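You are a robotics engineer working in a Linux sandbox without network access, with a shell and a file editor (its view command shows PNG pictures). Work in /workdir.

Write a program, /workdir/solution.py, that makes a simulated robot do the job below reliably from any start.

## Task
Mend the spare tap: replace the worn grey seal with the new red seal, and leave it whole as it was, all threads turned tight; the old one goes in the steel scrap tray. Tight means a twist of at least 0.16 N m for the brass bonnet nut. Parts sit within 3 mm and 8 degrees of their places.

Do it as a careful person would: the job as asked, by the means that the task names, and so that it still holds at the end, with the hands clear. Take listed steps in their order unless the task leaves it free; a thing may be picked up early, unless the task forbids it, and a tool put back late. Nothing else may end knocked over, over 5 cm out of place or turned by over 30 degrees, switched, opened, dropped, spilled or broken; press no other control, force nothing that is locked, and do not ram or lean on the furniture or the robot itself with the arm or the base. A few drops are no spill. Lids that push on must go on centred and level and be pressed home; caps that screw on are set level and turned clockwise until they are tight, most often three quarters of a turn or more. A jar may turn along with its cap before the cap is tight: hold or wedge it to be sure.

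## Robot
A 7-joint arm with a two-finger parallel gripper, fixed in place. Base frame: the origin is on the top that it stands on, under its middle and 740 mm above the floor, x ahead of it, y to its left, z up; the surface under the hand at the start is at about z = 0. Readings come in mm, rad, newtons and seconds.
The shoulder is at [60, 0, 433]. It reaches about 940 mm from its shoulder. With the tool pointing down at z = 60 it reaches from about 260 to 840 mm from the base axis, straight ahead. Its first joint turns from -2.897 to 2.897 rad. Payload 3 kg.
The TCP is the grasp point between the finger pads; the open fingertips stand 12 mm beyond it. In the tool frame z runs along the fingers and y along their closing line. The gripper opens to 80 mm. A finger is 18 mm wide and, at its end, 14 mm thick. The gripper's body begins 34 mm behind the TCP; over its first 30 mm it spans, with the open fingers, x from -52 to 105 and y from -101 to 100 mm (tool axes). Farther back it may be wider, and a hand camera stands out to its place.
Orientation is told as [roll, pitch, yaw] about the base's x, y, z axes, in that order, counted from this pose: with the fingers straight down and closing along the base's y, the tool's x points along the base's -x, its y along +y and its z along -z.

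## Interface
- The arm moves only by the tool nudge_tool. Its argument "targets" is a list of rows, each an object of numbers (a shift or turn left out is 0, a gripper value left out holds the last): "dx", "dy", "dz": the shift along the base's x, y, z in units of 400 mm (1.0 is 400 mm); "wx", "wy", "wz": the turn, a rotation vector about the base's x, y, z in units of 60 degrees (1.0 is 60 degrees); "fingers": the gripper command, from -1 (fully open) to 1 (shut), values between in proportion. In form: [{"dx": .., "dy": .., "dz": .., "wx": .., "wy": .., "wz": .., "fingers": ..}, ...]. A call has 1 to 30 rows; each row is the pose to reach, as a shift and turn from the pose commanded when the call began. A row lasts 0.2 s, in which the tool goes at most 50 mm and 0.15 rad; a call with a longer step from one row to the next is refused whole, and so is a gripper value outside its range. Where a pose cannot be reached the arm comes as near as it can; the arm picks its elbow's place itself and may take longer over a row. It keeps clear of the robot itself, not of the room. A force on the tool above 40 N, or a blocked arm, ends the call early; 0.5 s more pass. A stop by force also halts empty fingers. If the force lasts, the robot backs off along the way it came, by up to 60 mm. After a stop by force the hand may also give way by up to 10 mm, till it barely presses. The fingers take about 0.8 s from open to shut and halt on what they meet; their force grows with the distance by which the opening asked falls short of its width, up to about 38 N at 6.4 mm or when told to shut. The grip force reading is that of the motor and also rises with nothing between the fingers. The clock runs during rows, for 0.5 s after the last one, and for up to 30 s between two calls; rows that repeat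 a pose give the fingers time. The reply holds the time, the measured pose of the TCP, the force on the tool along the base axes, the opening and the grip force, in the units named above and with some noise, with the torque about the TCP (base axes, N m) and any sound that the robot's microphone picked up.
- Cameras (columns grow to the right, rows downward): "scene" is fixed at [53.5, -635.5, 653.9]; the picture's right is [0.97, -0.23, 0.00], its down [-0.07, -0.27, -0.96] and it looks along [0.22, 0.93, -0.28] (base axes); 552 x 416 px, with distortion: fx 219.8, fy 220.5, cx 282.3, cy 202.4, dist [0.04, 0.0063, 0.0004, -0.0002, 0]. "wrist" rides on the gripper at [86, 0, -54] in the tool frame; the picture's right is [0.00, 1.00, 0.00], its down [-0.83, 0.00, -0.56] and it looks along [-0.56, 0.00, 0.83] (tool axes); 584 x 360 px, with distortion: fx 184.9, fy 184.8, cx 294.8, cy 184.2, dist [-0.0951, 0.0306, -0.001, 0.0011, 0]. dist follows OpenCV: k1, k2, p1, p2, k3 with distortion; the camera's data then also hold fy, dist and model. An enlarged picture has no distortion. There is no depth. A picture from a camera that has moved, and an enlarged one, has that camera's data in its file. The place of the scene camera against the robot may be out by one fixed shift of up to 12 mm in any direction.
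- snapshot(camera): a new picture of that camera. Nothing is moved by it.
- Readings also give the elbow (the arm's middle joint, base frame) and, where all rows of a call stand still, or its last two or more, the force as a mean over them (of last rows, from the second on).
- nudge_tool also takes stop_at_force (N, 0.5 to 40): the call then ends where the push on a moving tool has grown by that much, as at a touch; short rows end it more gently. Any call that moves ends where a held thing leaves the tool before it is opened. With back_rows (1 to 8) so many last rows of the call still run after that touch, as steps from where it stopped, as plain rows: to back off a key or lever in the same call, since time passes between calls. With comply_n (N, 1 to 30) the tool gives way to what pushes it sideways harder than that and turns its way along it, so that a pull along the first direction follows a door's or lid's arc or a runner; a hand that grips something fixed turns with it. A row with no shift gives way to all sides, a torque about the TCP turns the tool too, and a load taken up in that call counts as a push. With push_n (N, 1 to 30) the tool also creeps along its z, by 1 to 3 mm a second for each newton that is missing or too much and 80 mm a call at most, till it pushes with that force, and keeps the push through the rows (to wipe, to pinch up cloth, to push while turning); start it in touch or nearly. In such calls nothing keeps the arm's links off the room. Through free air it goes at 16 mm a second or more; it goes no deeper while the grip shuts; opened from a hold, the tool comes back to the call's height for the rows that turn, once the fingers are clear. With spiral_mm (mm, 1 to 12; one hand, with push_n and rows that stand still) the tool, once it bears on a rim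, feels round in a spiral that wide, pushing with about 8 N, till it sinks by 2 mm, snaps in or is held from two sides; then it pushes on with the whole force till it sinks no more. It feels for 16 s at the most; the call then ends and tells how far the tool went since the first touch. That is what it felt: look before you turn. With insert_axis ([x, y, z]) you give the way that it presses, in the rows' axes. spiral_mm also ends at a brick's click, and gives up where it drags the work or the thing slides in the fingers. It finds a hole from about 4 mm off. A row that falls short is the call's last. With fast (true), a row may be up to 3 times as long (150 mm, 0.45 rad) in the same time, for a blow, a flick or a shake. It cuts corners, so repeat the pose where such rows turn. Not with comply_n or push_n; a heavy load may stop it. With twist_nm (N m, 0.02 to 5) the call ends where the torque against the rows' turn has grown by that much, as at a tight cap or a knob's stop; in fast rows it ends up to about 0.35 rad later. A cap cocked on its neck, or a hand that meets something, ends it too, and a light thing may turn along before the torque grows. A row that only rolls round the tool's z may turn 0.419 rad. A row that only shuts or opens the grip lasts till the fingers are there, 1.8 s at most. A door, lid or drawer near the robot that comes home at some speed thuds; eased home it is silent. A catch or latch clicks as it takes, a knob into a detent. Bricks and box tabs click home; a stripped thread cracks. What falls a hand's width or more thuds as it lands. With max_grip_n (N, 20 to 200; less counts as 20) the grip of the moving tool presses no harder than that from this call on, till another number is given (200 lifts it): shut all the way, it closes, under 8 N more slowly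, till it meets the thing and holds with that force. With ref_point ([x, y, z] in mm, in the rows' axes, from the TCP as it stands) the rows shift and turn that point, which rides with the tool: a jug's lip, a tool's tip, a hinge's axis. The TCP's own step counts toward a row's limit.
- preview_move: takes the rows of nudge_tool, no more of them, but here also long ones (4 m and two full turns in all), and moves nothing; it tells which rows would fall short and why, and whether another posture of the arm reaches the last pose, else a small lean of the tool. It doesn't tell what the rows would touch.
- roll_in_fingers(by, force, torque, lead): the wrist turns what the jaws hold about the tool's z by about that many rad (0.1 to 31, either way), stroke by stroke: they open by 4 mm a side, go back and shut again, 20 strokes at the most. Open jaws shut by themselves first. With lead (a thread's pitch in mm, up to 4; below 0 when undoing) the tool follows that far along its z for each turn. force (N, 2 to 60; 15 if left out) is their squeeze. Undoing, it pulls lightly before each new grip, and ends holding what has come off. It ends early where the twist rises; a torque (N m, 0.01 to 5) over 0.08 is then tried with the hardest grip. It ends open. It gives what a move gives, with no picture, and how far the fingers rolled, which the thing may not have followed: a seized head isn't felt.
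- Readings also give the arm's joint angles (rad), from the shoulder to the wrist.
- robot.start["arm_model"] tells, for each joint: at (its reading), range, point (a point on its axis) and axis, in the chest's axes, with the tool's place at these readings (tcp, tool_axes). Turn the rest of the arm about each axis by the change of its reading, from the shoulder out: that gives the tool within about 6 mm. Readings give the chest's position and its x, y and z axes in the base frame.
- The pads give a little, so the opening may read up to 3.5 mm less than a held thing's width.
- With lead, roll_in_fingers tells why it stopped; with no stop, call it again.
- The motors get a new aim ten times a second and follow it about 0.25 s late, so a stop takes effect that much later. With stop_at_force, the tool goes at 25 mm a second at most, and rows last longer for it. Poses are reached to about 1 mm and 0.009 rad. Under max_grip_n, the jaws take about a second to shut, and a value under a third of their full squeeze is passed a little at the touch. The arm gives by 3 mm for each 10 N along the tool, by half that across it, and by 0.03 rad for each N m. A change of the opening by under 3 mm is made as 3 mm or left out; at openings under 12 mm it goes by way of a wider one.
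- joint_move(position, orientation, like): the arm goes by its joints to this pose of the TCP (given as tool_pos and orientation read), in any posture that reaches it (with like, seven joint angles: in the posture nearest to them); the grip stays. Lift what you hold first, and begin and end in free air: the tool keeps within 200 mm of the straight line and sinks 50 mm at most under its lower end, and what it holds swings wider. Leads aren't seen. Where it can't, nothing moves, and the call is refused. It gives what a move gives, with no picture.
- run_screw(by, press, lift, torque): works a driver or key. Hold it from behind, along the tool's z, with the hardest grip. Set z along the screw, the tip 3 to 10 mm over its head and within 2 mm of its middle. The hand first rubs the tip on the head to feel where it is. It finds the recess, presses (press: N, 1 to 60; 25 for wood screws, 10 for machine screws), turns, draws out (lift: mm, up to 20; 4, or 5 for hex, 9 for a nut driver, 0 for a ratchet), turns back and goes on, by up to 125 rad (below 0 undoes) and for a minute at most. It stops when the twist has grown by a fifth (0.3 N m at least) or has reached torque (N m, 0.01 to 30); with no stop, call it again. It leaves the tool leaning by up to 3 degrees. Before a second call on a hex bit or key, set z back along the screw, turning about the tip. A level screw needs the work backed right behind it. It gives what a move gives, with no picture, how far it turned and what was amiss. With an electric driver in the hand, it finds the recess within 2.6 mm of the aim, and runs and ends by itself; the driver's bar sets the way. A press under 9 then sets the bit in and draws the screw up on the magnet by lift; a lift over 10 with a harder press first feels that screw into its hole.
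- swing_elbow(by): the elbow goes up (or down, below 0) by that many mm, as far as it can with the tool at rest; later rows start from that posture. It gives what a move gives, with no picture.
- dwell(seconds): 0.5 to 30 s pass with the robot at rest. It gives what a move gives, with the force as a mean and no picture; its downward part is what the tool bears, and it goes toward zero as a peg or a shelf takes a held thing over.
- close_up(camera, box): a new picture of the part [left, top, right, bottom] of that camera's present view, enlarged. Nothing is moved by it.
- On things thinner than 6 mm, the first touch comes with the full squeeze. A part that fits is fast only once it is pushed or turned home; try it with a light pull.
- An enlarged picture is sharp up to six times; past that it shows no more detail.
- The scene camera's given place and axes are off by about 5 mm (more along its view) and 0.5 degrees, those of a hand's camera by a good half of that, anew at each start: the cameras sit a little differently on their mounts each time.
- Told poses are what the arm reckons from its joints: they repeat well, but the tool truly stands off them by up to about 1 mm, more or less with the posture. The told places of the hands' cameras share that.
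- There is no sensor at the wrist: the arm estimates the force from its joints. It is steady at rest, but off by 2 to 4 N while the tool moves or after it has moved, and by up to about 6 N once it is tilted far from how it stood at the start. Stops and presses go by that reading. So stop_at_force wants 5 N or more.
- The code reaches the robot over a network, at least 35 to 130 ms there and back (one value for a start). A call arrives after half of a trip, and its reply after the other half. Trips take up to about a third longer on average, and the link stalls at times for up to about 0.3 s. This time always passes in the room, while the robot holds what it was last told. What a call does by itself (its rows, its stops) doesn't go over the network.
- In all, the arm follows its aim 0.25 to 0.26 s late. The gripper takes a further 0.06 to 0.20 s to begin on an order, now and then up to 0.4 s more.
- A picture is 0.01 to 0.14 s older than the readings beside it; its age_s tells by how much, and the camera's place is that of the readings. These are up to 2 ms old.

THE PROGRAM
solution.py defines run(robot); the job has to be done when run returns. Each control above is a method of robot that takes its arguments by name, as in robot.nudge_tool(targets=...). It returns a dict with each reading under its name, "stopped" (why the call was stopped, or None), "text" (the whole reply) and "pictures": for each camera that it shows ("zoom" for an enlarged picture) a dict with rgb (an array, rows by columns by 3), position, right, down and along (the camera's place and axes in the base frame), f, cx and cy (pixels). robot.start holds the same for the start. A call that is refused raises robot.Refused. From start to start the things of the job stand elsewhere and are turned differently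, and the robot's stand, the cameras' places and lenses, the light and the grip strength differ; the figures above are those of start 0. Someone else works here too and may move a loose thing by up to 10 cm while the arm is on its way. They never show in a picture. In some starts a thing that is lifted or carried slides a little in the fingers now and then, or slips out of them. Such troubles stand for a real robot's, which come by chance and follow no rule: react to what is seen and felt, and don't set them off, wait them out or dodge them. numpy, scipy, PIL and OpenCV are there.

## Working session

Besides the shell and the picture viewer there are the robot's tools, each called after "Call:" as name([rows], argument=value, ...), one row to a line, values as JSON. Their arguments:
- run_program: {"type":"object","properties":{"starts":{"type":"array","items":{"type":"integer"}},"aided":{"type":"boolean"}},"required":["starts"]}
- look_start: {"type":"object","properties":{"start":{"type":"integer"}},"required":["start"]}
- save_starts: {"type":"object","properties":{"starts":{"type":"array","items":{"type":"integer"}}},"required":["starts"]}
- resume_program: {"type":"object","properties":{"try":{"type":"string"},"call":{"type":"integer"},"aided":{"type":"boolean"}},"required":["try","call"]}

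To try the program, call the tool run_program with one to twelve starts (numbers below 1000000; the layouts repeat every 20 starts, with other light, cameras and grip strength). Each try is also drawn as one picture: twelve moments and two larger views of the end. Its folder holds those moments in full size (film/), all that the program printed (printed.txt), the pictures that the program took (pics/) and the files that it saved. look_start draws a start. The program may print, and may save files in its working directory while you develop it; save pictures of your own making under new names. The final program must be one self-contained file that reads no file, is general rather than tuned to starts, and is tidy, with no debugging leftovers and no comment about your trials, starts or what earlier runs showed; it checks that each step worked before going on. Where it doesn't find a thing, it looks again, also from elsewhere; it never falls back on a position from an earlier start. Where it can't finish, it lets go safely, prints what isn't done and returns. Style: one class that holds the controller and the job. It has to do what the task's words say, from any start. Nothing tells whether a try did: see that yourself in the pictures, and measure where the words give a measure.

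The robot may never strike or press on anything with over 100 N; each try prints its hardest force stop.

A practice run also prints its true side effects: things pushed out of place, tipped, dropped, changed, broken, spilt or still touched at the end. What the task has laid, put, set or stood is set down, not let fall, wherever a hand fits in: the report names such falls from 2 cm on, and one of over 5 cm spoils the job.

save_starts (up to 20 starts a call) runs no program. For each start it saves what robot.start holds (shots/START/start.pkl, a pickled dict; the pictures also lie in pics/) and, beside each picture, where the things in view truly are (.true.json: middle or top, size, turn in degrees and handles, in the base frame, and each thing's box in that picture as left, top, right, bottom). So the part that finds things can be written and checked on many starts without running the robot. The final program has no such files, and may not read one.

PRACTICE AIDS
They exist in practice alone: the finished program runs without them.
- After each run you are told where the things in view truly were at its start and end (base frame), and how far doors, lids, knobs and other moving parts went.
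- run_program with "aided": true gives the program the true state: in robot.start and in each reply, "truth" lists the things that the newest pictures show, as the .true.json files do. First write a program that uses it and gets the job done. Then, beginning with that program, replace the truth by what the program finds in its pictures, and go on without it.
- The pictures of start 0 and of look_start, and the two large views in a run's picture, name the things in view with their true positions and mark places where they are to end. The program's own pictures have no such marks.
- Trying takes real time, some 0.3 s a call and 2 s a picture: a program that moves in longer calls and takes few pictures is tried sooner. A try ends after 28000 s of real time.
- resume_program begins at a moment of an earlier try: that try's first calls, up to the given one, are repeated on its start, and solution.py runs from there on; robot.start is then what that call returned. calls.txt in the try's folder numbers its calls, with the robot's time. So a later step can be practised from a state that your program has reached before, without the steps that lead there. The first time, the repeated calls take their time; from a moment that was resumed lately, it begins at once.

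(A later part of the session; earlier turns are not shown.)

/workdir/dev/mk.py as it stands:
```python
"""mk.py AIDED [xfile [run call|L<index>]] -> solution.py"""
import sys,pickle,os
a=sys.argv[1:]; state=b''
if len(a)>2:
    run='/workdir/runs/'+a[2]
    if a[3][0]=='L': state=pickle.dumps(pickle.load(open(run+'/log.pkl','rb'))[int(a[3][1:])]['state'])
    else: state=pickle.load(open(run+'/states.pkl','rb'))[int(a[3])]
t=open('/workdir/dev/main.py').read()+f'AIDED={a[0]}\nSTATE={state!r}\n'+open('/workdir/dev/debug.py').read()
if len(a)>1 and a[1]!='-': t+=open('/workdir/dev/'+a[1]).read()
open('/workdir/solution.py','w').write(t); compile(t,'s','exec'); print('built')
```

```bash
cd /workdir && sed -n 480,900p dev/main.py
```

```text
        """A map that is high where the picture has this colour."""
        if colour not in view.maps:
            red, green, blue = cv2.split(cv2.GaussianBlur(view.rgb.astype(np.float32), (0, 0), 1.0))
            total = red + green + blue + 30
            if colour in ("black", "grey"):
                view.maps[colour] = -0.4 * np.log(np.maximum(np.maximum(red, green), blue) + 20)
            else:
                view.maps[colour] = {"brass": 0.7 * (red + green - 2 * blue), "blue": blue - red,
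                                     "white": red - blue, "red": red - green}[colour] / total
        return view.maps[colour]

    def outline(self, view, pieces, pose, others):
        """For each piece its colour, visible points of its outline and their normals in the picture."""
        for piece in pieces:
            pixels = self.project(view, apply(pose, piece.points))
            ring = ConvexHull(pixels, qhull_options="QJ").vertices
            sides = pixels[np.roll(ring, -1)] - pixels[ring]
            lengths = norm(sides, axis=1) + 1e-9
            run = np.r_[0, np.cumsum(lengths)]
            stations = np.arange(0.5, run[-1], max(4, run[-1] / 200))
            side = np.searchsorted(run, stations) - 1
            share = ((stations - run[side]) / lengths[side])[:, None]
            points = piece.points[ring[side]] * (1 - share) + piece.points[np.roll(ring, -1)[side]] * share
            normals = sides[side][:, ::-1] * [1, -1] / lengths[side, None]
            visible = np.ones(len(points), bool)
            backed = np.zeros(len(points), bool)
            for other, place in [(p, pose) for p in pieces if p is not piece] + others:
                eye = apply(inv(place), view.camera[:3, 3])
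                slope = (apply(inv(place) @ pose, points) - eye) @ other.planes[:, :3].T
                crossing = (0.6 - other.planes[:, 3] - other.planes[:, :3] @ eye) / np.where(slope == 0, 1e-9, slope)
                enters = np.where(slope < 0, crossing, -9).max(1)
                hit = enters < np.where(slope >= 0, crossing, 9).min(1)
                visible &= ~(hit & ((enters < 1) | (other.colour == piece.colour)))
                backed |= hit & (other.colour == "blue")
            if piece.colour == "white":
                visible &= backed
            inside = self.project(view, apply(pose, points))
            visible &= ((inside > 4) & (inside < np.array(view.rgb.shape[1::-1]) - 5)).all(1)
            if visible.any():
                yield piece.colour, points[visible], normals[visible]

    def edges(self, view, pieces, pose, others, reach):
        """Outline points, their normals, the nearest edges of the right colour and how clear these are."""
        steps = np.arange(-reach - 3, reach + 4)
        found = []
        for colour, points, normals in self.outline(view, pieces, pose, others):
            points = apply(pose, points)
            pixels = self.project(view, points)
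            profiles = self.sample(self.likeness(view, colour), pixels[:, None] + normals[:, None] * steps[:, None])
            fall = -gaussian_filter1d(profiles, 1.3, axis=1, order=1)
            merit = np.minimum(fall, 0.04 + 0.1 * fall) * np.exp(-0.5 * (steps / reach) ** 2)
            best = merit[:, 1:-1].argmax(1) + 1
            before, peak, after = (fall[np.arange(len(best)), best + k] for k in (-1, 0, 1))
            offset = steps[best] + np.clip(0.5 * (before - after) / np.minimum(before - 2 * peak + after, -1e-9), -1, 1)
            found.append((points, normals, pixels + normals * offset[:, None], np.clip(peak / 0.01 - 0.5, 0, 1)))
        return [np.concatenate(column) for column in zip(*found)]

    def fit(self, view, name, pose, freedom, reaches=(5, 3, 2, 1.2, 0.8, 0.8)):
        """Moves a part's model onto its edges in a picture.

        freedom lists the shifts (0 to 2) and turns (3 to 5) allowed, along the hand's axes.
        Gives the pose and the share of the outline that lies on an edge.
        """
        pieces = PARTS[name].pieces
        others = [(piece, self.tap) for piece in TAP_BODY] + self.gripper_solids(view)
        others += [(piece, place) for other, place in self.places.items()
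                   if other != name for piece in PARTS[other].pieces
                   if not self.on_tap(other) or PARTS[other].seat < PARTS[name].seat and other != "cartridge"]
        axes = view.hand[:3, :3] if name == self.held else frame(yaw=yaw_of(view.hand))[:3, :3]
        modes = np.kron(np.diag([1, 1 / 30]), axes.T)[list(freedom)]
        for reach in reaches:
            centre = apply(pose, pieces[0].points.mean(0))
            scale = self.scale_at(view, centre)
            found = self.edges(view, pieces, pose, others, max(2, int(reach * scale)))
            if not found or len(found[0]) < 12:
                return pose, 0.0
            points, normals, targets, clarity = found
            pixels = self.project(view, points)
            misses = ((targets - pixels) * normals).sum(1) / scale
            slopes = np.stack([
                ((self.project(view, points + 0.1 * (mode[:3] + np.cross(mode[3:], points - centre))) - pixels)
                 * normals).sum(1) / (0.1 * scale) for mode in modes], 1)
            change = np.zeros(len(modes))
            for spread in (1, 0.6, 0.4, 0.3, 0.25):
                weights = clarity / (1 + ((misses - slopes @ change) / (spread * reach)) ** 2) ** 2
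                change = np.linalg.solve((slopes.T * weights) @ slopes + 0.05 * np.eye(len(modes)),
                                         (slopes.T * weights) @ misses)
            motion = change @ modes
            pose = twisted(pose, motion[:3], motion[3:], centre)
        return pose, float(np.mean((abs(misses - slopes @ change) < max(0.6, 1 / scale)) & (clarity > 0.3)))

    def close_up_of(self, name, pose, margin=8):
        corners = apply(pose, PARTS[name].corners)
        return self.close_up(np.vstack([corners + margin * way for way in (*np.eye(3), *-np.eye(3))]))

    def measure(self, name):
        """Looks closely at a resting part and puts its place right."""
        guess = self.places[name]
        view = self.close_up_of(name, guess)
        freedom = ((2,) if self.on_tap(name) else (0, 1)) + (5,) * (PARTS[name].keyed or not self.stands(name))
        self.places[name], match = self.fit(view, name, guess, freedom)
        if match < 0.6:
            raise LookupError(f"the {name} is not where it was")

    def look_in_hand(self):
        """Measures how the held part sits between the fingers."""
        name, guess = self.held, self.hand @ self.grip
        view = self.close_up_of(name, guess)
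        freedom = (0, 1) + (5,) * PARTS[name].keyed
        pose, match = self.fit(view, name, guess, freedom)
        if match < 0.8 or norm(pose[:3, 3] - guess[:3, 3]) > 1.5:
            pose, match = self.fit(view, name, guess, freedom + (2, 4))
        if match < 0.6:
            raise LookupError(f"the {name} is not in the hand")
        self.grip = inv(view.hand) @ pose

    def in_picture(self, view, points):
        pixels = self.project(view, points)
        ahead = apply(inv(view.camera), points)[..., 2] > 0.3 * norm(points - view.camera[:3, 3], axis=-1)
        return ahead & ((pixels > 1) & (pixels < np.array(view.rgb.shape[1::-1]) - 2)).all(-1)

    def solids(self, without=()):
        """All that is known to stand on the table, as pieces with their poses."""
        things = [("stand", STAND, frame()), ("tap", TAP_BODY + [WOODEN_BLOCK], self.tap),
                  ("leaflet", [LEAFLET], self.leaflet), ("tray", [TRAY], self.tray)]
        things += [(name, PARTS[name].pieces, place) for name, place in self.places.items()]
        return [(piece, pose) for name, pieces, pose in things if pose is not None and name not in without
                for piece in pieces]

    @staticmethod
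    def gripper_solids(view):
        fingers = [solid("black", [(x, side * (view.width / 2 + y), z) for x in (-9, 9)
                                   for y, z in ((0, -FINGERTIP), (14, -FINGERTIP), (0, 14), (22, 14))])
                   for side in (-1, 1)]
        links = [block("grey", (-14, 14), side * np.array([view.width / 2 + 8, 100]), (12, 34)) for side in (-1, 1)]
        return [(piece, view.hand) for piece in fingers + links + [block("grey", (-22, 22), (-100, 100), (33.5, 50))]]

    @staticmethod
    def ground(centre, reach, z):
        """A level square grid of points."""
        steps = np.arange(-reach, reach + 1, GRID)
        return lattice(centre[0] + steps, centre[1] + steps, [z]).reshape(len(steps), len(steps), 3)

    def in_sight(self, view, grid, without=()):
        """Which points of a level grid the picture shows with nothing known in front of them."""
        eye, corner = view.camera[:3, 3], grid[0, 0]
        hidden = np.zeros(grid.shape[:2], np.uint8)
        held = [(piece, view.hand @ self.grip) for piece in PARTS[self.held].pieces] if self.held else []
        for piece, pose in self.solids(without) + self.gripper_solids(view) + held:
            rays = apply(pose, piece.points) - eye
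            shadow = eye + rays * (corner[2] - eye[2]) / np.minimum(rays[:, 2:], -10)
            cv2.fillConvexPoly(hidden, cv2.convexHull(((shadow - corner)[:, 1::-1] / GRID).astype(np.int32)), 1)
        return self.in_picture(view, grid) & (cv2.dilate(hidden, np.ones((5, 5))) == 0)

    def find_leaflet(self, views):
        """Leans a sheet of the leaflet's size so that it takes in most of the print that the pictures show."""
        across, along = np.meshgrid(np.linspace(-1.7, 1.7, 110), np.linspace(-1.0, 0.25, 42))
        local = np.c_[across.ravel(), along.ravel(), np.ones(across.size)]
        eyes, rays, inks = [], [], []
        for view in views:
            eye, ray = view.camera[:3, 3], local @ view.camera[:3, :3].T
            darkness = self.likeness(view, "black")
            marks = cv2.morphologyEx(darkness, cv2.MORPH_TOPHAT, np.ones((15, 15))) > 0.09
            ink = self.sample(cv2.blur(cv2.dilate(marks.astype(np.float32), np.ones((7, 7))), (7, 7)),
                              self.project(view, eye + 100 * ray)[None])[0]
            table = eye - ray * eye[2] / np.minimum(ray[:, 2:], -0.01)
            keep = self.in_picture(view, eye + 100 * ray) & (norm(table - self.tap[:3, 3], axis=1) > 90)
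            eyes.append(np.tile(eye, (keep.sum(), 1))), rays.append(ray[keep]), inks.append(ink[keep] - 0.25)
        eyes, rays, inks = map(np.concatenate, (eyes, rays, inks))

        def cover(face):
            origin, ray = apply(inv(face), eyes), rays @ face[:3, :3]
            normal = np.array([0, 265, -96])
            x, _, z = (origin - ray * ((origin @ normal) / np.maximum(ray @ normal, 1e-6))[:, None]).T
            on = (z > 0) & (z < 265) & (abs(x) < 600)
            sums = np.convolve(np.bincount((x[on] / 10 + 60).astype(int), inks[on], 120), np.ones(41), "same")
            return sums.max(), face @ frame((10 * sums.argmax() - 595, 0, 0))

        sheet = lattice(np.linspace(-180, 180, 60), [0], np.linspace(15, 240, 36)) @ [[1, 0, 0], [0, 1, 0], [0, 0.362, 1]]
        prints = [cv2.GaussianBlur(darkness, (0, 0), 1.5) - cv2.GaussianBlur(darkness, (0, 0), 7)
                  for darkness in (self.likeness(view, "black") for view in views)]

        def agreement(face):
            points = apply(face, sheet)[None]
            values = np.array([self.sample(image, self.project(view, points)) * self.in_picture(view, points)
                               for view, image in zip(views, prints)])
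            return (values.sum(0) ** 2 - (values**2).sum(0)).sum()

        faces = [frame(self.tap[:3, 3], yaw) @ frame((0, distance, 0))
                 for yaw in np.arange(0, 6.28, 0.12) for distance in range(50, 400, 18)]
        amount, face = max(map(cover, faces), key=lambda found: found[0])
        if amount > 80:
            faces = [face @ frame((0, shift, 0), turn) for shift in range(-60, 61, 6) for turn in np.arange(-9, 10) * 0.035]
            self.leaflet = cover(max(faces, key=agreement))[1] @ frame((0, -15, 0))
        self.amount = amount

    def map_table(self, views):
        """Notes how far each place is from the table's edge and from the leaflet."""
        grid = self.ground(self.tap[:2, 3], 600, 0)
        near = norm(grid - self.tap[:3, 3], axis=-1) < 200
        strange = count = 0
        for view in views:
            seen, pixels = self.in_sight(view, grid), self.project(view, grid)
            wood, dark = (self.sample(self.likeness(view, colour), pixels) for colour in ("brass", "black"))
            strange += seen & ((wood > np.median(wood[seen & near]) + 0.085) | (dark > np.median(dark[seen & near]) + 0.3))
            count += seen
        off = cv2.morphologyEx((strange > 0.5 * count).astype(np.uint8), cv2.MORPH_OPEN, np.ones((15, 15)))
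        if self.leaflet is not None:
            x, y, _ = np.moveaxis(apply(inv(self.leaflet), grid), -1, 0)
            off[(y > 150) | (y > 0) & (abs(x) < 215)] = 1
        self.table = SimpleNamespace(corner=grid[0, 0], margin=GRID * cv2.distanceTransform(1 - off, cv2.DIST_L2, 5))

    def table_margin(self, points):
        cells = (points - self.table.corner)[..., 1::-1] / GRID
        return self.sample(self.table.margin, np.atleast_3d(cells.T).T, outside=0).reshape(points.shape[:-1])

    def from_above(self, views, grid, colour, operation, size, without):
        """A filtered likeness on a level grid, as a mean over the pictures that show each point; NaN where none does."""
        total = count = 0
        for view in views:
            seen = self.in_sight(view, grid, without)
            likeness = self.sample(self.likeness(view, colour), self.project(view, grid))
            total += seen * cv2.morphologyEx(likeness, operation, np.ones((size, size)))
            count += seen
        return np.where(count > 0, total / np.maximum(count, 1), np.nan).astype(np.float32)

    def spot_tray(self, views, centre, reach):
        """The tray's pose from its rim, or None."""
        grid, patch = self.ground(centre, reach, 20), self.ground((0, 0), 90, 0)
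        edges = self.from_above(views, grid, "black", cv2.MORPH_GRADIENT, 3, ["tray"])
        edges = np.nan_to_num(np.minimum(edges / 0.15, 1), nan=0.2)
        on_table = self.table_margin(grid) > 40
        best = 0.25, None
        for yaw in np.arange(0, np.pi, 0.1):
            outside = (abs(apply(frame(yaw=-yaw), patch))[..., :2] - [55, 45]).max(-1)
            rim, clear = (outside > -7) & (outside < 0), (outside > 10) & (outside < 22) | (outside < -24)
            match = on_table * cv2.filter2D(edges, -1, rim / rim.sum() - clear / clear.sum())
            if match.max() > best[0]:
                best = match.max(), frame([*grid.reshape(-1, 3)[match.argmax(), :2], 0], yaw)
        self.amount = best[0]
        return best[1]

    def spot_colour(self, name, views, centre, reach):
        """Up to three places where the pictures show an unexplained patch of a part's colour, the clearest first."""
        spec = PARTS[name]
        grid = self.ground(centre, reach, min(spec.height / 2, 15))
        patches = self.from_above(views, grid, spec.pieces[0].colour, cv2.MORPH_TOPHAT, int(spec.radius + 5), [name, "tray"])
        patches = cv2.GaussianBlur(np.nan_to_num(patches), (0, 0), 0.5 * spec.radius / GRID) * (self.table_margin(grid) > 5)
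        spots = []
        while len(spots) < 3 and patches.max() > 0.04:
            spots.append(grid.reshape(-1, 3)[patches.argmax()]); self.amounts = getattr(self, 'amounts', []) + [patches.max()]
            patches[norm(grid - spots[-1], axis=-1) < 50] = 0
        return spots

    def floor_at(self, spot):
        for piece, pose, z in ((TRAY, self.tray, 4), (WOODEN_BLOCK, self.tap, 22)):
            if (piece.planes @ [*apply(inv(pose), [*spot[:2], 10]), 1] < 0).all():
                return z
        return 0

    @staticmethod
    def ways_to_lie(name):
        """The poses in which a part can come to rest on a level top at z = 0."""
        spec = PARTS[name]
        rolls = [0, np.pi / 2] + [np.pi] * (name not in ("cartridge", "old seal", "new seal")) + [-np.pi / 2] * (name == "handle")
        for roll in rolls:
            pose = twisted(frame(), turn=(roll, 0, 0))
            lying = abs(roll) == np.pi / 2
            if name == "handle" and lying:
                pose = frame(pitch=0.15) @ pose
            pose = raised(pose, -apply(pose, spec.pieces[0].points)[:, 2].min())
            for yaw in np.linspace(0, 2 * np.pi, 16 if lying or spec.keyed else 1, endpoint=False):
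                yield frame(yaw=yaw) @ pose

    def recognise(self, name, spot):
        """Looks closely at a place and gives the pose in which the part lies there, or None."""
        spec = PARTS[name]
        colour, reach = spec.pieces[0].colour, 25 + np.ptp(spec.corners, axis=0).max()
        self.travel(self.viewpoint(spot))
        view = self.close_up(np.vstack([spot + circle(0.8 * reach, z) for z in (0, spec.height / 2)]))
        grid = self.ground(spot, reach, spot[2])
        patch = np.nan_to_num(self.from_above([view], grid, colour, cv2.MORPH_TOPHAT, int(spec.radius + 12), [name, "tray"]))
        patch = cv2.GaussianBlur(patch, (0, 0), 1)
        peak = (patch - 0.002 * norm(grid - spot, axis=-1)).argmax()
        labels = cv2.connectedComponents((patch > 0.55 * patch.flat[peak]).astype(np.uint8))[1]
        eye = view.camera[:3, 3]
        ray = grid[labels == labels.flat[peak]].mean(0) - eye
        best = 0, None
        for pose in self.ways_to_lie(name):
            middle = apply(pose, spec.pieces[0].points.mean(0) + [10 * (name == "handle"), 0, 0])
            floor = self.floor_at(spot)
            pose = twisted(pose, eye + ray * (middle[2] + floor - eye[2]) / ray[2] - middle)
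            pose, match = self.fit(view, name, pose, (0, 1, 5), reaches=(10, 7, 5, 3, 2, 1.2, 0.8))
            if match > best[0]:
                best = match, pose
        if 0.35 < best[0] < 0.85:
            best = self.fit(view, name, best[1], range(6))[::-1]
        self.amount = best[0]
        return best[1] if best[0] > 0.65 else None

    def tap_evidence(self, view, spots):
        """For each spot, how much the picture shows a black column of the tap's size on a wooden block there."""
        away = spots - view.camera[:3, 3] * [1, 1, 0]
        away /= norm(away, axis=-1, keepdims=True) + 1e-6
        side = np.cross(away, [0, 0, 1])

        def read(colour, *offsets):
            points = [spots + a * away + b * side + [0, 0, z] for a, b, z in offsets]
            return np.sort([self.sample(self.likeness(view, colour), self.project(view, p)) for p in points], 0)

        column = read("black", (-14, 0, 35), (0, -13, 70), (0, 13, 70), (0, -13, 130), (0, 13, 130), (0, 0, 166))
        around = read("black", (0, -43, 75), (0, 43, 75), (0, -43, 135), (0, 43, 135), (35, 0, 195), (-55, 0, 10))
        wood = read("brass", *[(36 * np.cos(a), 36 * np.sin(a), 20) for a in np.linspace(1.4, 4.9, 7)])[-3]
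        table = read("brass", *[(105 * np.cos(a), 105 * np.sin(a), 0) for a in np.linspace(1.4, 4.9, 7)])[3]
        evidence = np.clip((column[:2].mean(0) - around[-3:].mean(0)) / 0.25, -0.4, 1)
        evidence += np.clip((wood - table) / 0.08, 0, 1) * np.clip(evidence, 0, 1)
        return evidence * self.in_picture(view, spots) * self.in_picture(view, spots + [0, 0, 170])

    def find_dots(self, view, centre, leeway):
        """Pixels of the blue and the red dot on the handle, or None."""
        red, green, blue = cv2.split(cv2.GaussianBlur(view.rgb.astype(np.float32), (0, 0), 1.0))
        scale = self.scale_at(view, centre)
        radius = 2.2 * scale
        rows, columns = np.indices(red.shape)
        around = self.project(view, centre)
        dots = []
        for tint in (blue - red, red - green):
            blobs = cv2.GaussianBlur(tint, (0, 0), 0.6 * radius) - cv2.GaussianBlur(tint, (0, 0), 1.8 * radius)
            blobs[np.hypot(columns - around[0], rows - around[1]) > leeway * scale] = 0
            row, column = np.unravel_index(blobs.argmax(), blobs.shape)
            distance = np.hypot(columns - column, rows - row) / radius
            ground = np.median(tint[(distance > 1.5) & (distance < 2.2)])
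            contrast = np.median(tint[distance < 0.4]) - ground
            if contrast < 6:
                return None
            weights = (np.clip((tint - ground) / contrast, 0.25, 0.75) - 0.25) * (distance < 1.5)
            dots.append([(weights * columns).sum() / weights.sum(), (weights * rows).sum() / weights.sum()])
            around, leeway = dots[0], 13
        return np.array(dots)

    def calibrate(self, sightings):
        """Finds the tap's pose and the error of the camera's mount from the dots as seen from all sides."""
        if len(sightings) < 6:
            raise RuntimeError("the tap could not be measured")

        def misses(x):
            dots = apply(frame([x[6], x[7], 0], x[8]), DOTS)
            mount = twisted(self.mount, x[:3], x[3:6] / 200)
            rows = [x[:6] * [0.02, 0.02, 0.02, 0.06, 0.06, 0.06]]
            for view, pixels in sightings:
                view = self.moved_to(view, view.hand @ mount)
                rows.append((self.project(view, dots) - pixels).ravel() / self.scale_at(view, dots[0]))
            return np.concatenate(rows)

        starts = [np.r_[np.zeros(6), self.tap[:2, 3], yaw] for yaw in (0, 2.1, 4.2)]
        best = min((least_squares(misses, x, loss="soft_l1", f_scale=0.3) for x in starts), key=lambda r: r.cost)
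        if np.median(abs(best.fun)) > 0.5:
            raise RuntimeError("the tap could not be measured")
        self.mount = twisted(self.mount, best.x[:3], best.x[3:6] / 200)
        self.tap = frame([best.x[6], best.x[7], 0], best.x[8])

    # ----------------------------------------------------------------- the job

    def look_round(self, centre, count):
        """Pictures from high over a place, towards several sides."""
        azimuth, distance = self.bearing(centre)
        centre = SHOULDER[:2] + np.clip(distance, 330, 680) * np.array([np.cos(azimuth), np.sin(azimuth)])
        first = np.copysign(np.pi - np.pi / count, self.wrist_swing(self.aim[:3, 3], yaw_of(self.aim)))
        for swing in np.linspace(first, -first, count):
            self.travel(self.upright([*centre, LOOKOUT], azimuth - swing - WRIST_MIDDLE))
            yield self.snapshot()

    def find_tap(self):
        """Goes over the likeliest place of the tap till the dots of its handle show; gives its centre."""
        grid = self.ground(SHOULDER, 750, 0)
        reach = norm(grid[..., :2] - SHOULDER[:2], axis=-1)
        views = [self.view(self.robot.start["pictures"]["scene"], on_wrist=False), self.lens]
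        evidence = -9.0 * ((reach < 250) | (reach > 750))
        for attempt in range(10):
            evidence += sum(self.tap_evidence(view, grid) for view in views)
            spot = grid.reshape(-1, 3)[cv2.GaussianBlur(evidence, (0, 0), 2).argmax()]
            if evidence.max() < 0.8:
                views = list(self.look_round(apply(frame(SHOULDER, 1.1 * (attempt % 3 - 1)), [450, 0, 0]), 3))
            elif attempt == 0 or norm(spot[:2] - self.hand[:2, 3]) > 40:
                views = [next(self.look_round(spot, 4))]
            else:
                top = spot + [0, 0, DOTS[0, 2]]
                view = self.close_up(top + circle(45, 0))
                dots = self.find_dots(view, top, 40)
                if dots is not None:
                    ray = view.camera[:3, :3] @ [*(dots.mean(0) - view.middle) / view.focal, 1]
                    return (view.camera[:3, 3] + ray * (top[2] - view.camera[2, 3]) / ray[2])[:2]
                evidence[norm(grid - spot, axis=-1) < 30] -= 3
                views = list(self.look_round(spot, 3))
        raise RuntimeError("the tap was not found")

    def survey(self):
        """Finds the tap, measures it from all sides and maps what stands round it."""
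        self.fingers(80)
        centre = self.find_tap()
        top = np.r_[centre, DOTS[0, 2]]
        views, sightings = [], []

        def sight_dots():
            view = self.close_up(top + circle(25, 0))
            dots = self.find_dots(view, top, 18)
            if dots is not None:
                sightings.append((view, dots))

        for view in self.look_round(centre, 4):
            views.append(view)
            sight_dots()
        self.tap = frame([*centre, 0])
        self.find_leaflet(views)
        for z, view in zip((255, 205, 255, 205), views[::-1]):
            self.jump(self.upright([*centre, z], yaw_of(view.hand)))
            sight_dots()
        self.calibrate(sightings)
        spout = yaw_of(self.tap)
        self.heading = min(spout, spout + np.pi, key=lambda heading: abs(self.wrist_swing(centre, heading)))
        self.keyed_heading = min(spout + np.linspace(-0.5, 0.5, 11), key=lambda heading: abs(heading - spout) + 3 * max(
```

```bash
cd /workdir && sed -n 900,1310p dev/main.py
```

```text
        self.keyed_heading = min(spout + np.linspace(-0.5, 0.5, 11), key=lambda heading: abs(heading - spout) + 3 * max(
            0, abs(self.wrist_swing(centre, heading)) - 2.4))
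        self.places = {name: raised(self.tap, spec.seat) for name, spec in PARTS.items() if name != "new seal"}
        views = [self.moved_to(view, view.hand @ self.mount) for view in views]
        self.map_table(views)
        self.tray = self.spot_tray(views, centre, 420)
        if self.tray is None:
            self.find_tray(self.tap[:3, 3])
        spots = self.spot_colour("new seal", views, centre, 420)
        if spots:
            self.places["new seal"] = frame([*spots[0][:2], 0])
        else:
            self.find_part("new seal", self.tap)

    def search_grounds(self, spot):
        """Where to look for a thing that was last known at a spot: pictures, their centre and their reach."""
        yield list(self.look_round(spot, 2)), spot, 210
        yield list(self.look_round(self.tap[:3, 3], 4)), self.tap[:3, 3], 480
        for side in apply(self.tap, circle(220, 0, 4)):
            if self.table_margin(side[None])[0] > 60:
                yield list(self.look_round(side, 3)), side, 330

    def find_tray(self, spot):
        for views, centre, reach in self.search_grounds(spot):
            self.tray = self.spot_tray(views, centre, reach)
            if self.tray is not None:
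                return
        raise RuntimeError("the tray was not found")

    def find_part(self, name, last):
        """Looks for a part on the tap, round its last known pose and all over the table."""
        spec = PARTS[name]
        self.places.pop(name, None)
        if norm(last[:2, 3] - self.tap[:2, 3]) < 50:
            self.travel(self.upright([*self.tap[:2, 3], spec.rest + spec.height + 62], self.heading_for(name)), 80)
            view = self.close_up_of(name, raised(self.tap, spec.rest), margin=22)
            fits = [self.fit(view, name, raised(self.tap, z), (2,) + (5,) * spec.keyed)
                    for z in np.arange(spec.seat, spec.rest + 16, 7)]
            pose, match = max(fits, key=lambda found: found[1])
            if match > 0.6:
                self.places[name] = pose
                return
        for views, centre, reach in self.search_grounds(last[:3, 3]):
            for spot in self.spot_colour(name, views, centre, reach):
                pose = self.recognise(name, spot)
                if pose is not None:
                    self.places[name] = pose
                    return
        raise RuntimeError(f"the {name} was not found")

    def heading_for(self, name):
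        """The hand's heading at the tap; the camera is to see the keyed parts from the back."""
        return self.keyed_heading if PARTS[name].keyed else self.heading

    def suits_tap(self, name, turn):
        """Whether a part that is gripped with the hand turned by this much against it can be set on the tap."""
        return not PARTS[name].keyed or (abs(wrap(turn)) < 0.6 and abs(
            self.wrist_swing(self.tap[:3, 3], yaw_of(self.tap) + turn)) < 2.72)

    def grasp_pose(self, name):
        """The hand's pose for gripping a part where it is now, and the room that it has there."""
        spec, place = PARTS[name], self.places[name]
        if self.on_tap(name):
            return self.upright([*self.tap[:2, 3], place[2, 3] + spec.grasp], self.heading_for(name)), np.inf
        pitches = [(0, 0), (-0.2, 50), (0.2, 50), (-0.35, 55), (0.35, 55)]
        position, any_way = apply(place, [0, 0, spec.grasp]), np.arange(-3.1, 3.2, 0.15)
        if not self.stands(name):
            pitches = [(-0.35, 0), (0, 40), (0.35, 45)]
            position = apply(place, [0, 0, spec.waist if place[2, 2] > -0.7 else spec.waist * (name != "handle") / 3])
            position[2] = max(position[2], self.floor_at(position) + 16.5)
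            back = -place[:2, 2] if place[2, 2] > -0.7 else place[:2, 1]
            back = np.arctan2(back[1], back[0])
            headings = [(back, 0), (back + np.pi, 40 * (place[2, 2] > -0.7))]
        elif spec.keyed:
            usual = wrap(self.keyed_heading - yaw_of(self.tap))
            headings = [(yaw_of(place) + turn, 10 * abs(turn - usual) + 50 * (not self.suits_tap(name, turn)))
                        for turn in np.r_[np.linspace(-0.5, 0.5, 11), np.pi + np.linspace(-0.5, 0.5, 5)]]
        else:
            headings = [(self.heading + turn, 2 * abs(turn)) for turn in any_way]
        _, room, hand = self.roomiest(self.hands(position, headings, pitches), spec.opening, [name])
        return hand, room

    def over(self, name, hand):
        """The pose from which the hand sees a part that it would grip at this pose."""
        top = apply(self.places[name], PARTS[name].corners)[:, 2].max()
        return backed(hand, top + 36 + 26 * (name in ("nut", "shroud") and self.on_tap(name)))

    def make_room(self, name):
        """Moves taller parts away as long as they leave the hand no room at this one."""
        def top(other):
            return apply(self.places[other], PARTS[other].corners)[:, 2].max()

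        for _ in range(3):
            if self.grasp_pose(name)[1] > 0:
                return
            gaps = {other: norm(place[:2, 3] - self.places[name][:2, 3]) for other, place in self.places.items()
                    if not self.on_tap(other) and top(other) > top(name)}
            if min(gaps.values(), default=np.inf) > 150:
                break
            self.attempt(self.move_aside, min(gaps, key=gaps.get))
        raise RuntimeError(f"there is no room for the hand at the {name}")

    def reach_for(self, name):
        """Looks at a part and brings the open fingers round it."""
        spec = PARTS[name]
        for _ in range(3):
            self.make_room(name)
            hand = self.grasp_pose(name)[0]
            self.travel(self.over(name, hand), spec.opening)
            if not (name == "handle" and self.on_tap(name)):
                self.measure(name)
            seen_from, hand = hand, self.grasp_pose(name)[0]
            if norm(seen_from[:3, 3] - hand[:3, 3]) < 5 and norm(turn_between(seen_from, hand)) < 0.35:
                break
        self.go(self.over(name, hand))
        if name.endswith("seal") and self.stands(name):
            self.lower(hand, beyond=4)
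            blocked = self.hand[2, 3] > hand[2, 3] + 4
            self.slide(raised(hand, self.hand[2, 3] + 1.3 - hand[2, 3]))
        else:
            self.slide(hand, step=5, stop_at_force=10)
            blocked = self.hand[2, 3] > hand[2, 3] + 3
        if blocked:
            raise LookupError(f"the fingers met something over the {name}")

    def close_on(self, name):
        spec = PARTS[name]
        self.fingers(spec.squeeze)
        if self.reply["width"] < 2 * spec.radius - 9:
            raise LookupError(f"the fingers missed the {name}")
        self.held, self.grip = name, inv(self.hand) @ self.places.pop(name)

    def pick(self, name):
        """Takes a part from the tap or the table and checks how it sits in the hand."""
        if self.held == name:
            return
        self.reach_for(name)
        from_tap = self.on_tap(name)
        if name == "nut" and not self.nut_undone:
            self.unscrew()
        else:
            self.close_on(name)
        if from_tap:
            self.lift_off(name)
        else:
            self.go(backed(self.aim, self.aim[2, 3] + 14), step=12)
        self.look_in_hand()

    def lift_off(self, name):
        goal = raised(self.aim, 20)
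        if not any(self.slide(goal, step=2) for _ in range(3)):
            raise RuntimeError(f"the {name} does not come off")
        self.go(raised(self.aim, max(0, self.tap_top() + 12 - self.underside())), step=12)

    def fetch(self, name):
        """Picks a part up; a toppled or awkwardly gripped one is set down better and taken anew."""
        for _ in range(6):
            self.pick(name)
            if tilt_of(self.grip) < 0.12 and self.suits_tap(name, -yaw_of(self.grip)):
                return
            self.set_down(name)
        raise RuntimeError(f"the {name} could not be stood up")

    def unscrew(self):
        for _ in range(10):
            if "come off" in self.roll(-2 * np.pi):
                self.nut_undone = True
                self.places["nut"] = frame([*self.tap[:2, 3], self.hand[2, 3] - PARTS["nut"].grasp], yaw_of(self.hand))
                self.close_on("nut")
                self.rise(6)
                self.turn_back()
                return
            self.turn_back()
        raise RuntimeError("the nut does not come undone")

    def tap_top(self):
        return max([111] + [place[2, 3] + PARTS[name].height for name, place in self.places.items()
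                            if self.on_tap(name)])

    def underside(self):
        """Height of the held part's underside."""
        return (self.hand @ self.grip)[2, 3]

    def carrying_to(self, position, heading, yaw=None):
        """The hand's pose that has the held part upright at a place, and a keyed one at this yaw."""
        level = frame(yaw=heading + yaw_of(self.grip) if yaw is None else yaw)
        if tilt_of(self.grip) < 0.025:
            hand = frame(yaw=yaw_of(level) - yaw_of(self.grip))
        else:
            hand = level @ inv(self.grip)
        hand[:3, 3] = position - hand[:3, :3] @ self.grip[:3, 3]
        return hand

    def release(self):
        """Lets the held part go and draws back to where it can be seen."""
        name, pose = self.held, self.hand @ self.grip
        self.held, self.places[name] = None, frame(pose[:3, 3], yaw_of(pose)) if tilt_of(pose) < 0.2 else pose
        before = np.array(self.reply["wrist_force"])
        for _ in range(4):
            self.fingers(PARTS[name].opening)
            if not self.on_tap(name) or abs((self.reply["wrist_force"] - before) @ self.hand[:3, 1]) < 7:
                break
            self.twist_free(name)
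        if self.hand[2, 2] > 0.85:
            self.go(self.over(name, self.aim), step=15)

    def twist_free(self, name):
        """Peels a finger off a part on the tap that clings to it."""
        hand = self.upright([*self.tap[:2, 3], self.aim[2, 3]], yaw_of(self.aim))
        way = np.copysign(0.6, self.wrist_swing(hand[:3, 3], yaw_of(hand)))
        self.fingers(2 * PARTS[name].radius + 9)
        self.slide(twisted(hand, turn=(0, 0, way)))
        self.slide(hand)

    def park(self, name):
        """Stands the held part on the table, so that it can be gripped from there for the tap."""
        spec, turn = PARTS[name], yaw_of(self.grip)
        headings = [(self.heading_for(name) + swing, abs(swing)) for swing in np.arange(-3, 3.1, 0.3)]
        hands = [(cost + extra + 20 * spec.keyed * (abs(self.wrist_swing(spot, yaw_of(hand) + turn)) > 2.2), hand)
                 for cost, spot in self.free_spots() for extra, hand in self.hands(spot + [0, 0, spec.grasp], headings)]
        _, room, hand = self.roomiest(hands, spec.opening, carried=name if tilt_of(self.grip) < 0.12 else None)
        if room < 3:
            raise RuntimeError(f"there is no room to put the {name} down")
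        spot = np.r_[hand[:2, 3], 0]
        self.travel(raised(self.carrying_to(spot, yaw_of(hand)), 14))
        self.look_in_hand()
        self.lower(self.carrying_to(spot, yaw_of(hand)), beyond=5)
        self.release()
        self.places[name][2, 3] = 0
        self.measure(name)

    def tumble(self, name):
        """Puts a toppled part down with the hand leaning so far that it stands again, or at least comes to lie better."""
        spec, held = PARTS[name], apply(self.grip, PARTS[name].corners)
        slant = np.arctan2(self.grip[0, 2], self.grip[2, 2])
        tipping = np.arctan2(2 * spec.radius, spec.height)
        choices = []
        for pitch in np.arange(-0.35, 1.25, 0.05):
            part_depth, hand_depth = (-apply(frame(pitch=pitch), points)[:, 2].min() for points in (held, HAND_CORNERS))
            drop, tilt = max(0, hand_depth + 3 - part_depth), abs(wrap(slant + pitch))
            cost = min(15 * (tilt / tipping) ** 2, 18 + 30 * (tilt - np.pi / 2) ** 2)
            choices.append((cost + drop, pitch, part_depth + drop))
        _, pitch, z = min(choices)
        turn = np.pi * (0.8 < wrap(slant + pitch) < 2.4)
        hands = [(cost, frame(spot + [0, 0, z], self.bearing(spot)[0] + turn, pitch)) for cost, spot in self.free_spots()]
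        _, room, hand = self.roomiest([entry for entry in hands if self.posture(entry[1])], 80, carried=name)
        if room < 3:
            raise RuntimeError(f"there is no room to stand the {name} up")
        above = self.upright([*hand[:2, 3], 120], yaw_of(hand))
        self.travel(above)
        self.go(raised(hand, 120 - z))
        self.go(raised(hand, 12), step=12)
        self.lower(hand, beyond=1)
        self.release()
        self.go(self.aim @ frame((0, 0, 70)), step=12)
        self.rise(110)
        self.go(self.upright(self.aim[:3, 3], yaw_of(above)))
        last = self.places.pop(name)
        self.places[name] = self.recognise(name, np.r_[last[:2, 3], 12])
        if self.places[name] is None:
            self.find_part(name, last)

    def set_down(self, name):
        (self.park if tilt_of(self.grip) < 0.45 else self.tumble)(name)

    def move_aside(self, name):
        self.pick(name)
        self.set_down(name)

    def take_off(self, name):
        if self.held or self.on_tap(name):
            self.move_aside(name)

    def scrap(self, name):
        """Takes the old seal off its post and lays it in the tray."""
        if not self.held and self.in_tray(name):
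            return
        self.fetch(name)
        for _ in range(4):
            self.travel(self.viewpoint(self.tray[:3, 3]))
            before, self.tray = self.tray, self.spot_tray([self.snapshot()], self.tray[:2, 3], 210)
            if self.tray is None:
                self.find_tray(before[:3, 3])
            elif norm(before[:2, 3] - self.tray[:2, 3]) < 25:
                break
        headings = [(self.heading + turn, abs(turn)) for turn in np.arange(-3.1, 3.2, 0.15)]
        hands = [(cost + 40 * tilt_of(hand) + norm(spot[:2] - self.tray[:2, 3]), hand)
                 for spot in apply(self.tray, lattice([-10, 0, 10], [-5, 0, 5], [4 + FINGERTIP]))
                 for cost, hand in self.hands(spot, headings, [(0, 0), (-0.25, 20), (0.25, 20)])]
        _, room, hand = self.roomiest(hands, PARTS[name].opening, ["tray"])
        if room < 0:
            raise RuntimeError("there is no room for the hand at the tray")
        self.travel(backed(hand, 55))
        self.look_in_hand()
        self.lower(raised(hand, max(0, 4 - (hand @ self.grip)[2, 3])), beyond=6)
        self.rise(1.5)
        self.release()
        self.places[name] = frame([*self.places[name][:2, 3], 4])
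        self.measure(name)
        if not self.in_tray(name):
            raise LookupError("the old seal is not in the tray")

    def in_tray(self, name):
        return (abs(apply(inv(self.tray), self.places[name][:3, 3])) < [45, 35, 15]).all()

    def put_on(self, name):
        """Fetches a part, sets it on the tap and drives it home."""
        spec = PARTS[name]
        self.fetch(name)
        heading, yaw = self.heading_for(name), yaw_of(self.tap) if spec.keyed else None
        hover = np.r_[self.tap[:2, 3], self.tap_top() + 12]
        self.travel(self.carrying_to(hover, heading, yaw))
        self.look_in_hand()
        self.go(self.carrying_to(hover, heading, yaw))
        goal = self.carrying_to(np.r_[self.tap[:2, 3], spec.rest], heading, yaw)
        self.lower(goal, beyond=2 if name == "new seal" else 3)
        if self.underside() > spec.rest + 3.5:
            self.nudge([self.aim] * 3, push_n=7, spiral_mm=3)
        if self.underside() > spec.rest + 3.5 or spec.press and not self.push(goal[2, 3], spec.press):
            self.ease_off()
            self.lift_off(name)
            self.park(name)
            raise LookupError(f"the {name} did not go on")
        self.ease_off()
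        if name == "nut":
            self.tighten()
        else:
            self.release()
        if name == "new seal":
            self.press_seal_home()
        self.places[name] = raised(self.tap, spec.seat)
        self.travel(self.over(name, self.grasp_pose(name)[0]))
        self.measure(name)
        if abs(self.places[name][2, 3] - spec.seat) > 2.5 + 1.5 * (name == "new seal"):
            raise LookupError(f"the {name} is not home")
        self.places[name] = raised(self.tap, spec.seat)

    def press_seal_home(self):
        """Pushes the seal down its post with the fingertips; the cartridge gives it the last bit."""
        home = PARTS["new seal"].seat + PARTS["new seal"].height + FINGERTIP - 0.3
        self.fingers(17)
        self.lower(self.upright([*self.tap[:2, 3], home + 16], self.heading))
        done = self.push(home, -np.inf)
        self.ease_off()
        self.go(self.upright([*self.tap[:2, 3], 140], self.heading), step=6)
        if not done:
            raise LookupError("the new seal jammed on its post")

    def tighten(self):
        self.held = None
        for _ in range(8):
            tight = "torque asked for" in self.roll(2 * np.pi, torque=TIGHT)
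            self.turn_back()
            if tight:
                self.go(self.upright([*self.tap[:2, 3], 200], self.heading), step=15)
                return
        raise RuntimeError("the nut does not come tight")

    def in_hand(self, name, shift):
        """Whether a picture shows a part as it was gripped, but for a shift along the closing line."""
        pose = self.hand @ frame((0, shift, 0)) @ self.grip
        found, match = self.fit(self.close_up_of(name, pose), name, pose, (0, 1, 2, 4, 5))
        return match > 0.7 and norm(found[:3, 3] - pose[:3, 3]) < 12

    def recover(self, name):
        """Finds out where a part has got to."""
        spec = PARTS[name]
        if self.held:
            if self.reply["width"] > 2 * spec.radius - 9 and self.in_hand(name, 0):
                return
            self.places[name], self.held = self.hand @ self.grip, None
        last = self.places[name]
        self.fingers(spec.opening)
        self.go(backed(self.aim, self.aim[2, 3] + 40), step=15)
        slack = spec.opening / 2 - spec.radius
        if name in ("shroud", "nut") and self.grip is not None and any(self.in_hand(name, side * slack) for side in (-1, 1)):
            self.places[name] = self.hand @ self.grip
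            self.close_on(name)
            self.attempt(self.put_on, name)
        else:
            self.find_part(name, last)

    def attempt(self, step, name):
        for _ in range(6):
            try:
                return step(name)
            except LookupError as trouble:
                print(f"{trouble}; looking for it")
                self.recover(name)
        raise RuntimeError(f"the {name} could not be handled")

    def run(self):
        steps = [(self.take_off, name) for name in ("handle", "shroud", "nut", "cartridge")]
        steps += [(self.scrap, "old seal")]
        steps += [(self.put_on, name) for name in ("new seal", "cartridge", "nut", "shroud", "handle")]
        try:
            self.survey()
            while steps:
                self.attempt(*steps[0])
                steps.pop(0)
            self.rise(80)
            print("The tap is mended.")
        except (RuntimeError, self.robot.Refused) as trouble:
            print(f"Stopped: {trouble}. Not done:",
                  ", ".join(f"{step.__name__.replace('_', ' ')} the {name}" for step, name in steps))


def run(robot):
    TapRepair(robot).run()
```

```bash
cd /workdir && python3 dev/mk.py 1
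```

```text
built
```

Call:
run_program(starts=[107,113], aided=true)

```text
start 107: the program ran to its end; ended at 562 s after 346 calls; force stops 1, the hardest at 40 N; side effects: none; picture: runs/037_start107/film.png
truly, at the start (base frame, mm): new red seal middle [332.0, -209.0, 5.0], turned 132.0 degrees; black tap handle middle [428.0, -321.0, 163.0], turned -115.0 degrees; black shroud middle [400.0, -307.0, 109.0], turned -115.0 degrees; scrap top [189.0, -291.0, 4.0], turned 127.0 degrees; leaflet middle [637.0, -71.0, 133.0], turned -48.0 degrees
truly, at the end (base frame, mm): new red seal middle [393.0, -304.0, 115.0], turned 133.0 degrees; blue tap cartridge middle [249.0, -376.0, 33.0], turned -132.0 degrees; black tap handle middle [338.0, -446.0, 12.0], turned -115.0 degrees; brass bonnet nut middle [424.0, -572.0, 31.0], turned -62.0 degrees; black shroud middle [470.0, -456.0, 41.0], turned -46.0 degrees; worn grey seal middle [187.0, -289.0, 9.0], turned -112.0 degrees; scrap top [189.0, -291.0, 4.0], turned 127.0 degrees; steel scrap tray middle [189.0, -291.0, 11.0], turned 127.0 degrees; leaflet middle [637.0, -71.0, 133.0], turned -48.0 degrees
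EVENT 345  new seal 'the new seal jammed on its post') hand [400.0, -308.0, 139.0] w 16.7 <- put_on/press_seal_home
EVENT 352  new seal 'the new seal is not where it was') hand [400.0, -308.0, 149.0] w 37.5 <- put_on/fetch/pick/reach_for/measure
EVENT 359  new seal 'the new seal is not where it was') hand [400.0, -307.0, 148.0] w 36.9 <- put_on/fetch/pick/reach_for/measure
EVENT 435  new seal 'the new seal jammed on its post') hand [400.0, -307.0, 140.0] w 16.7 <- put_on/press_seal_home
EVENT 486  new seal 'the new seal is not where it was') hand [330.0, -210.0, 40.0] w 36.9 <- put_on/fetch/set_down/park/measure
EVENT recognise new seal [324.0, -203.0, 4.0] 1.0 ([324.0, -204.0, 4.0], 'yaw', -90, 'tilt', 0) ([324.0, -204.0, 5.0], 129.0, 0)
EVENT 556  new seal 'the new seal jammed on its post') hand [399.0, -309.0, 139.0] w 16.7 <- put_on/press_seal_home
Stopped: the new seal could not be handled. 
cpu 11

start 113: the program ran to its end; ended at 553 s after 312 calls; force stops 0; side effects: none; picture: runs/037_start113/film.png
truly, at the start (base frame, mm): new red seal middle [527.0, 228.0, 5.0], turned -73.0 degrees; black tap handle middle [521.0, 124.0, 163.0], turned 110.0 degrees; black shroud middle [550.0, 135.0, 109.0], turned 110.0 degrees; scrap top [711.0, 77.0, 4.0], turned -64.0 degrees; leaflet middle [598.0, -190.0, 133.0], turned -175.0 degrees
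truly, at the end (base frame, mm): new red seal middle [523.0, 57.0, 13.0], turned 99.0 degrees; blue tap cartridge middle [432.0, 343.0, 33.0], turned 110.0 degrees; black tap handle middle [667.0, 265.0, 12.0], turned 76.0 degrees; brass bonnet nut middle [530.0, 21.0, 31.0], turned -163.0 degrees; black shroud middle [549.0, 274.0, 41.0], turned 124.0 degrees; worn grey seal middle [710.0, 77.0, 9.0], turned 113.0 degrees; scrap top [711.0, 77.0, 4.0], turned -64.0 degrees
EVENT 366  new seal 'the new seal is not where it was') hand [550.0, 135.0, 136.0] w 17.5 <- put_on/measure
EVENT recognise new seal [379.0, 177.0, 4.0] 1.0 ([376.0, 177.0, 4.0], 'yaw', -89, 'tilt', 0) ([376.0, 177.0, 5.0], 109.0, 0)
EVENT 452  new seal 'the new seal is not where it was') hand [550.0, 135.0, 136.0] w 16.7 <- put_on/measure
EVENT recognise new seal [523.0, 57.0, 4.0] 0 None ([523.0, 57.0, 13.0], 99.0, 90)
EVENT recognise new seal [523.0, 57.0, 4.0] 0 None ([523.0, 57.0, 13.0], 99.0, 90)
EVENT recognise new seal [527.0, 59.0, 4.0] 0 None ([523.0, 57.0, 13.0], 99.0, 90)
EVENT recognise new seal [519.0, 58.0, 4.0] 0 None ([523.0, 57.0, 13.0], 99.0, 90)
EVENT recognise new seal [846.0, 541.0, 4.0] 0 None ([523.0, 57.0, 13.0], 99.0, 90)
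EVENT recognise new seal [795.0, 541.0, 4.0] 0 None ([523.0, 57.0, 13.0], 99.0, 90)
Stopped: the new seal was not found. 
cpu 10
```

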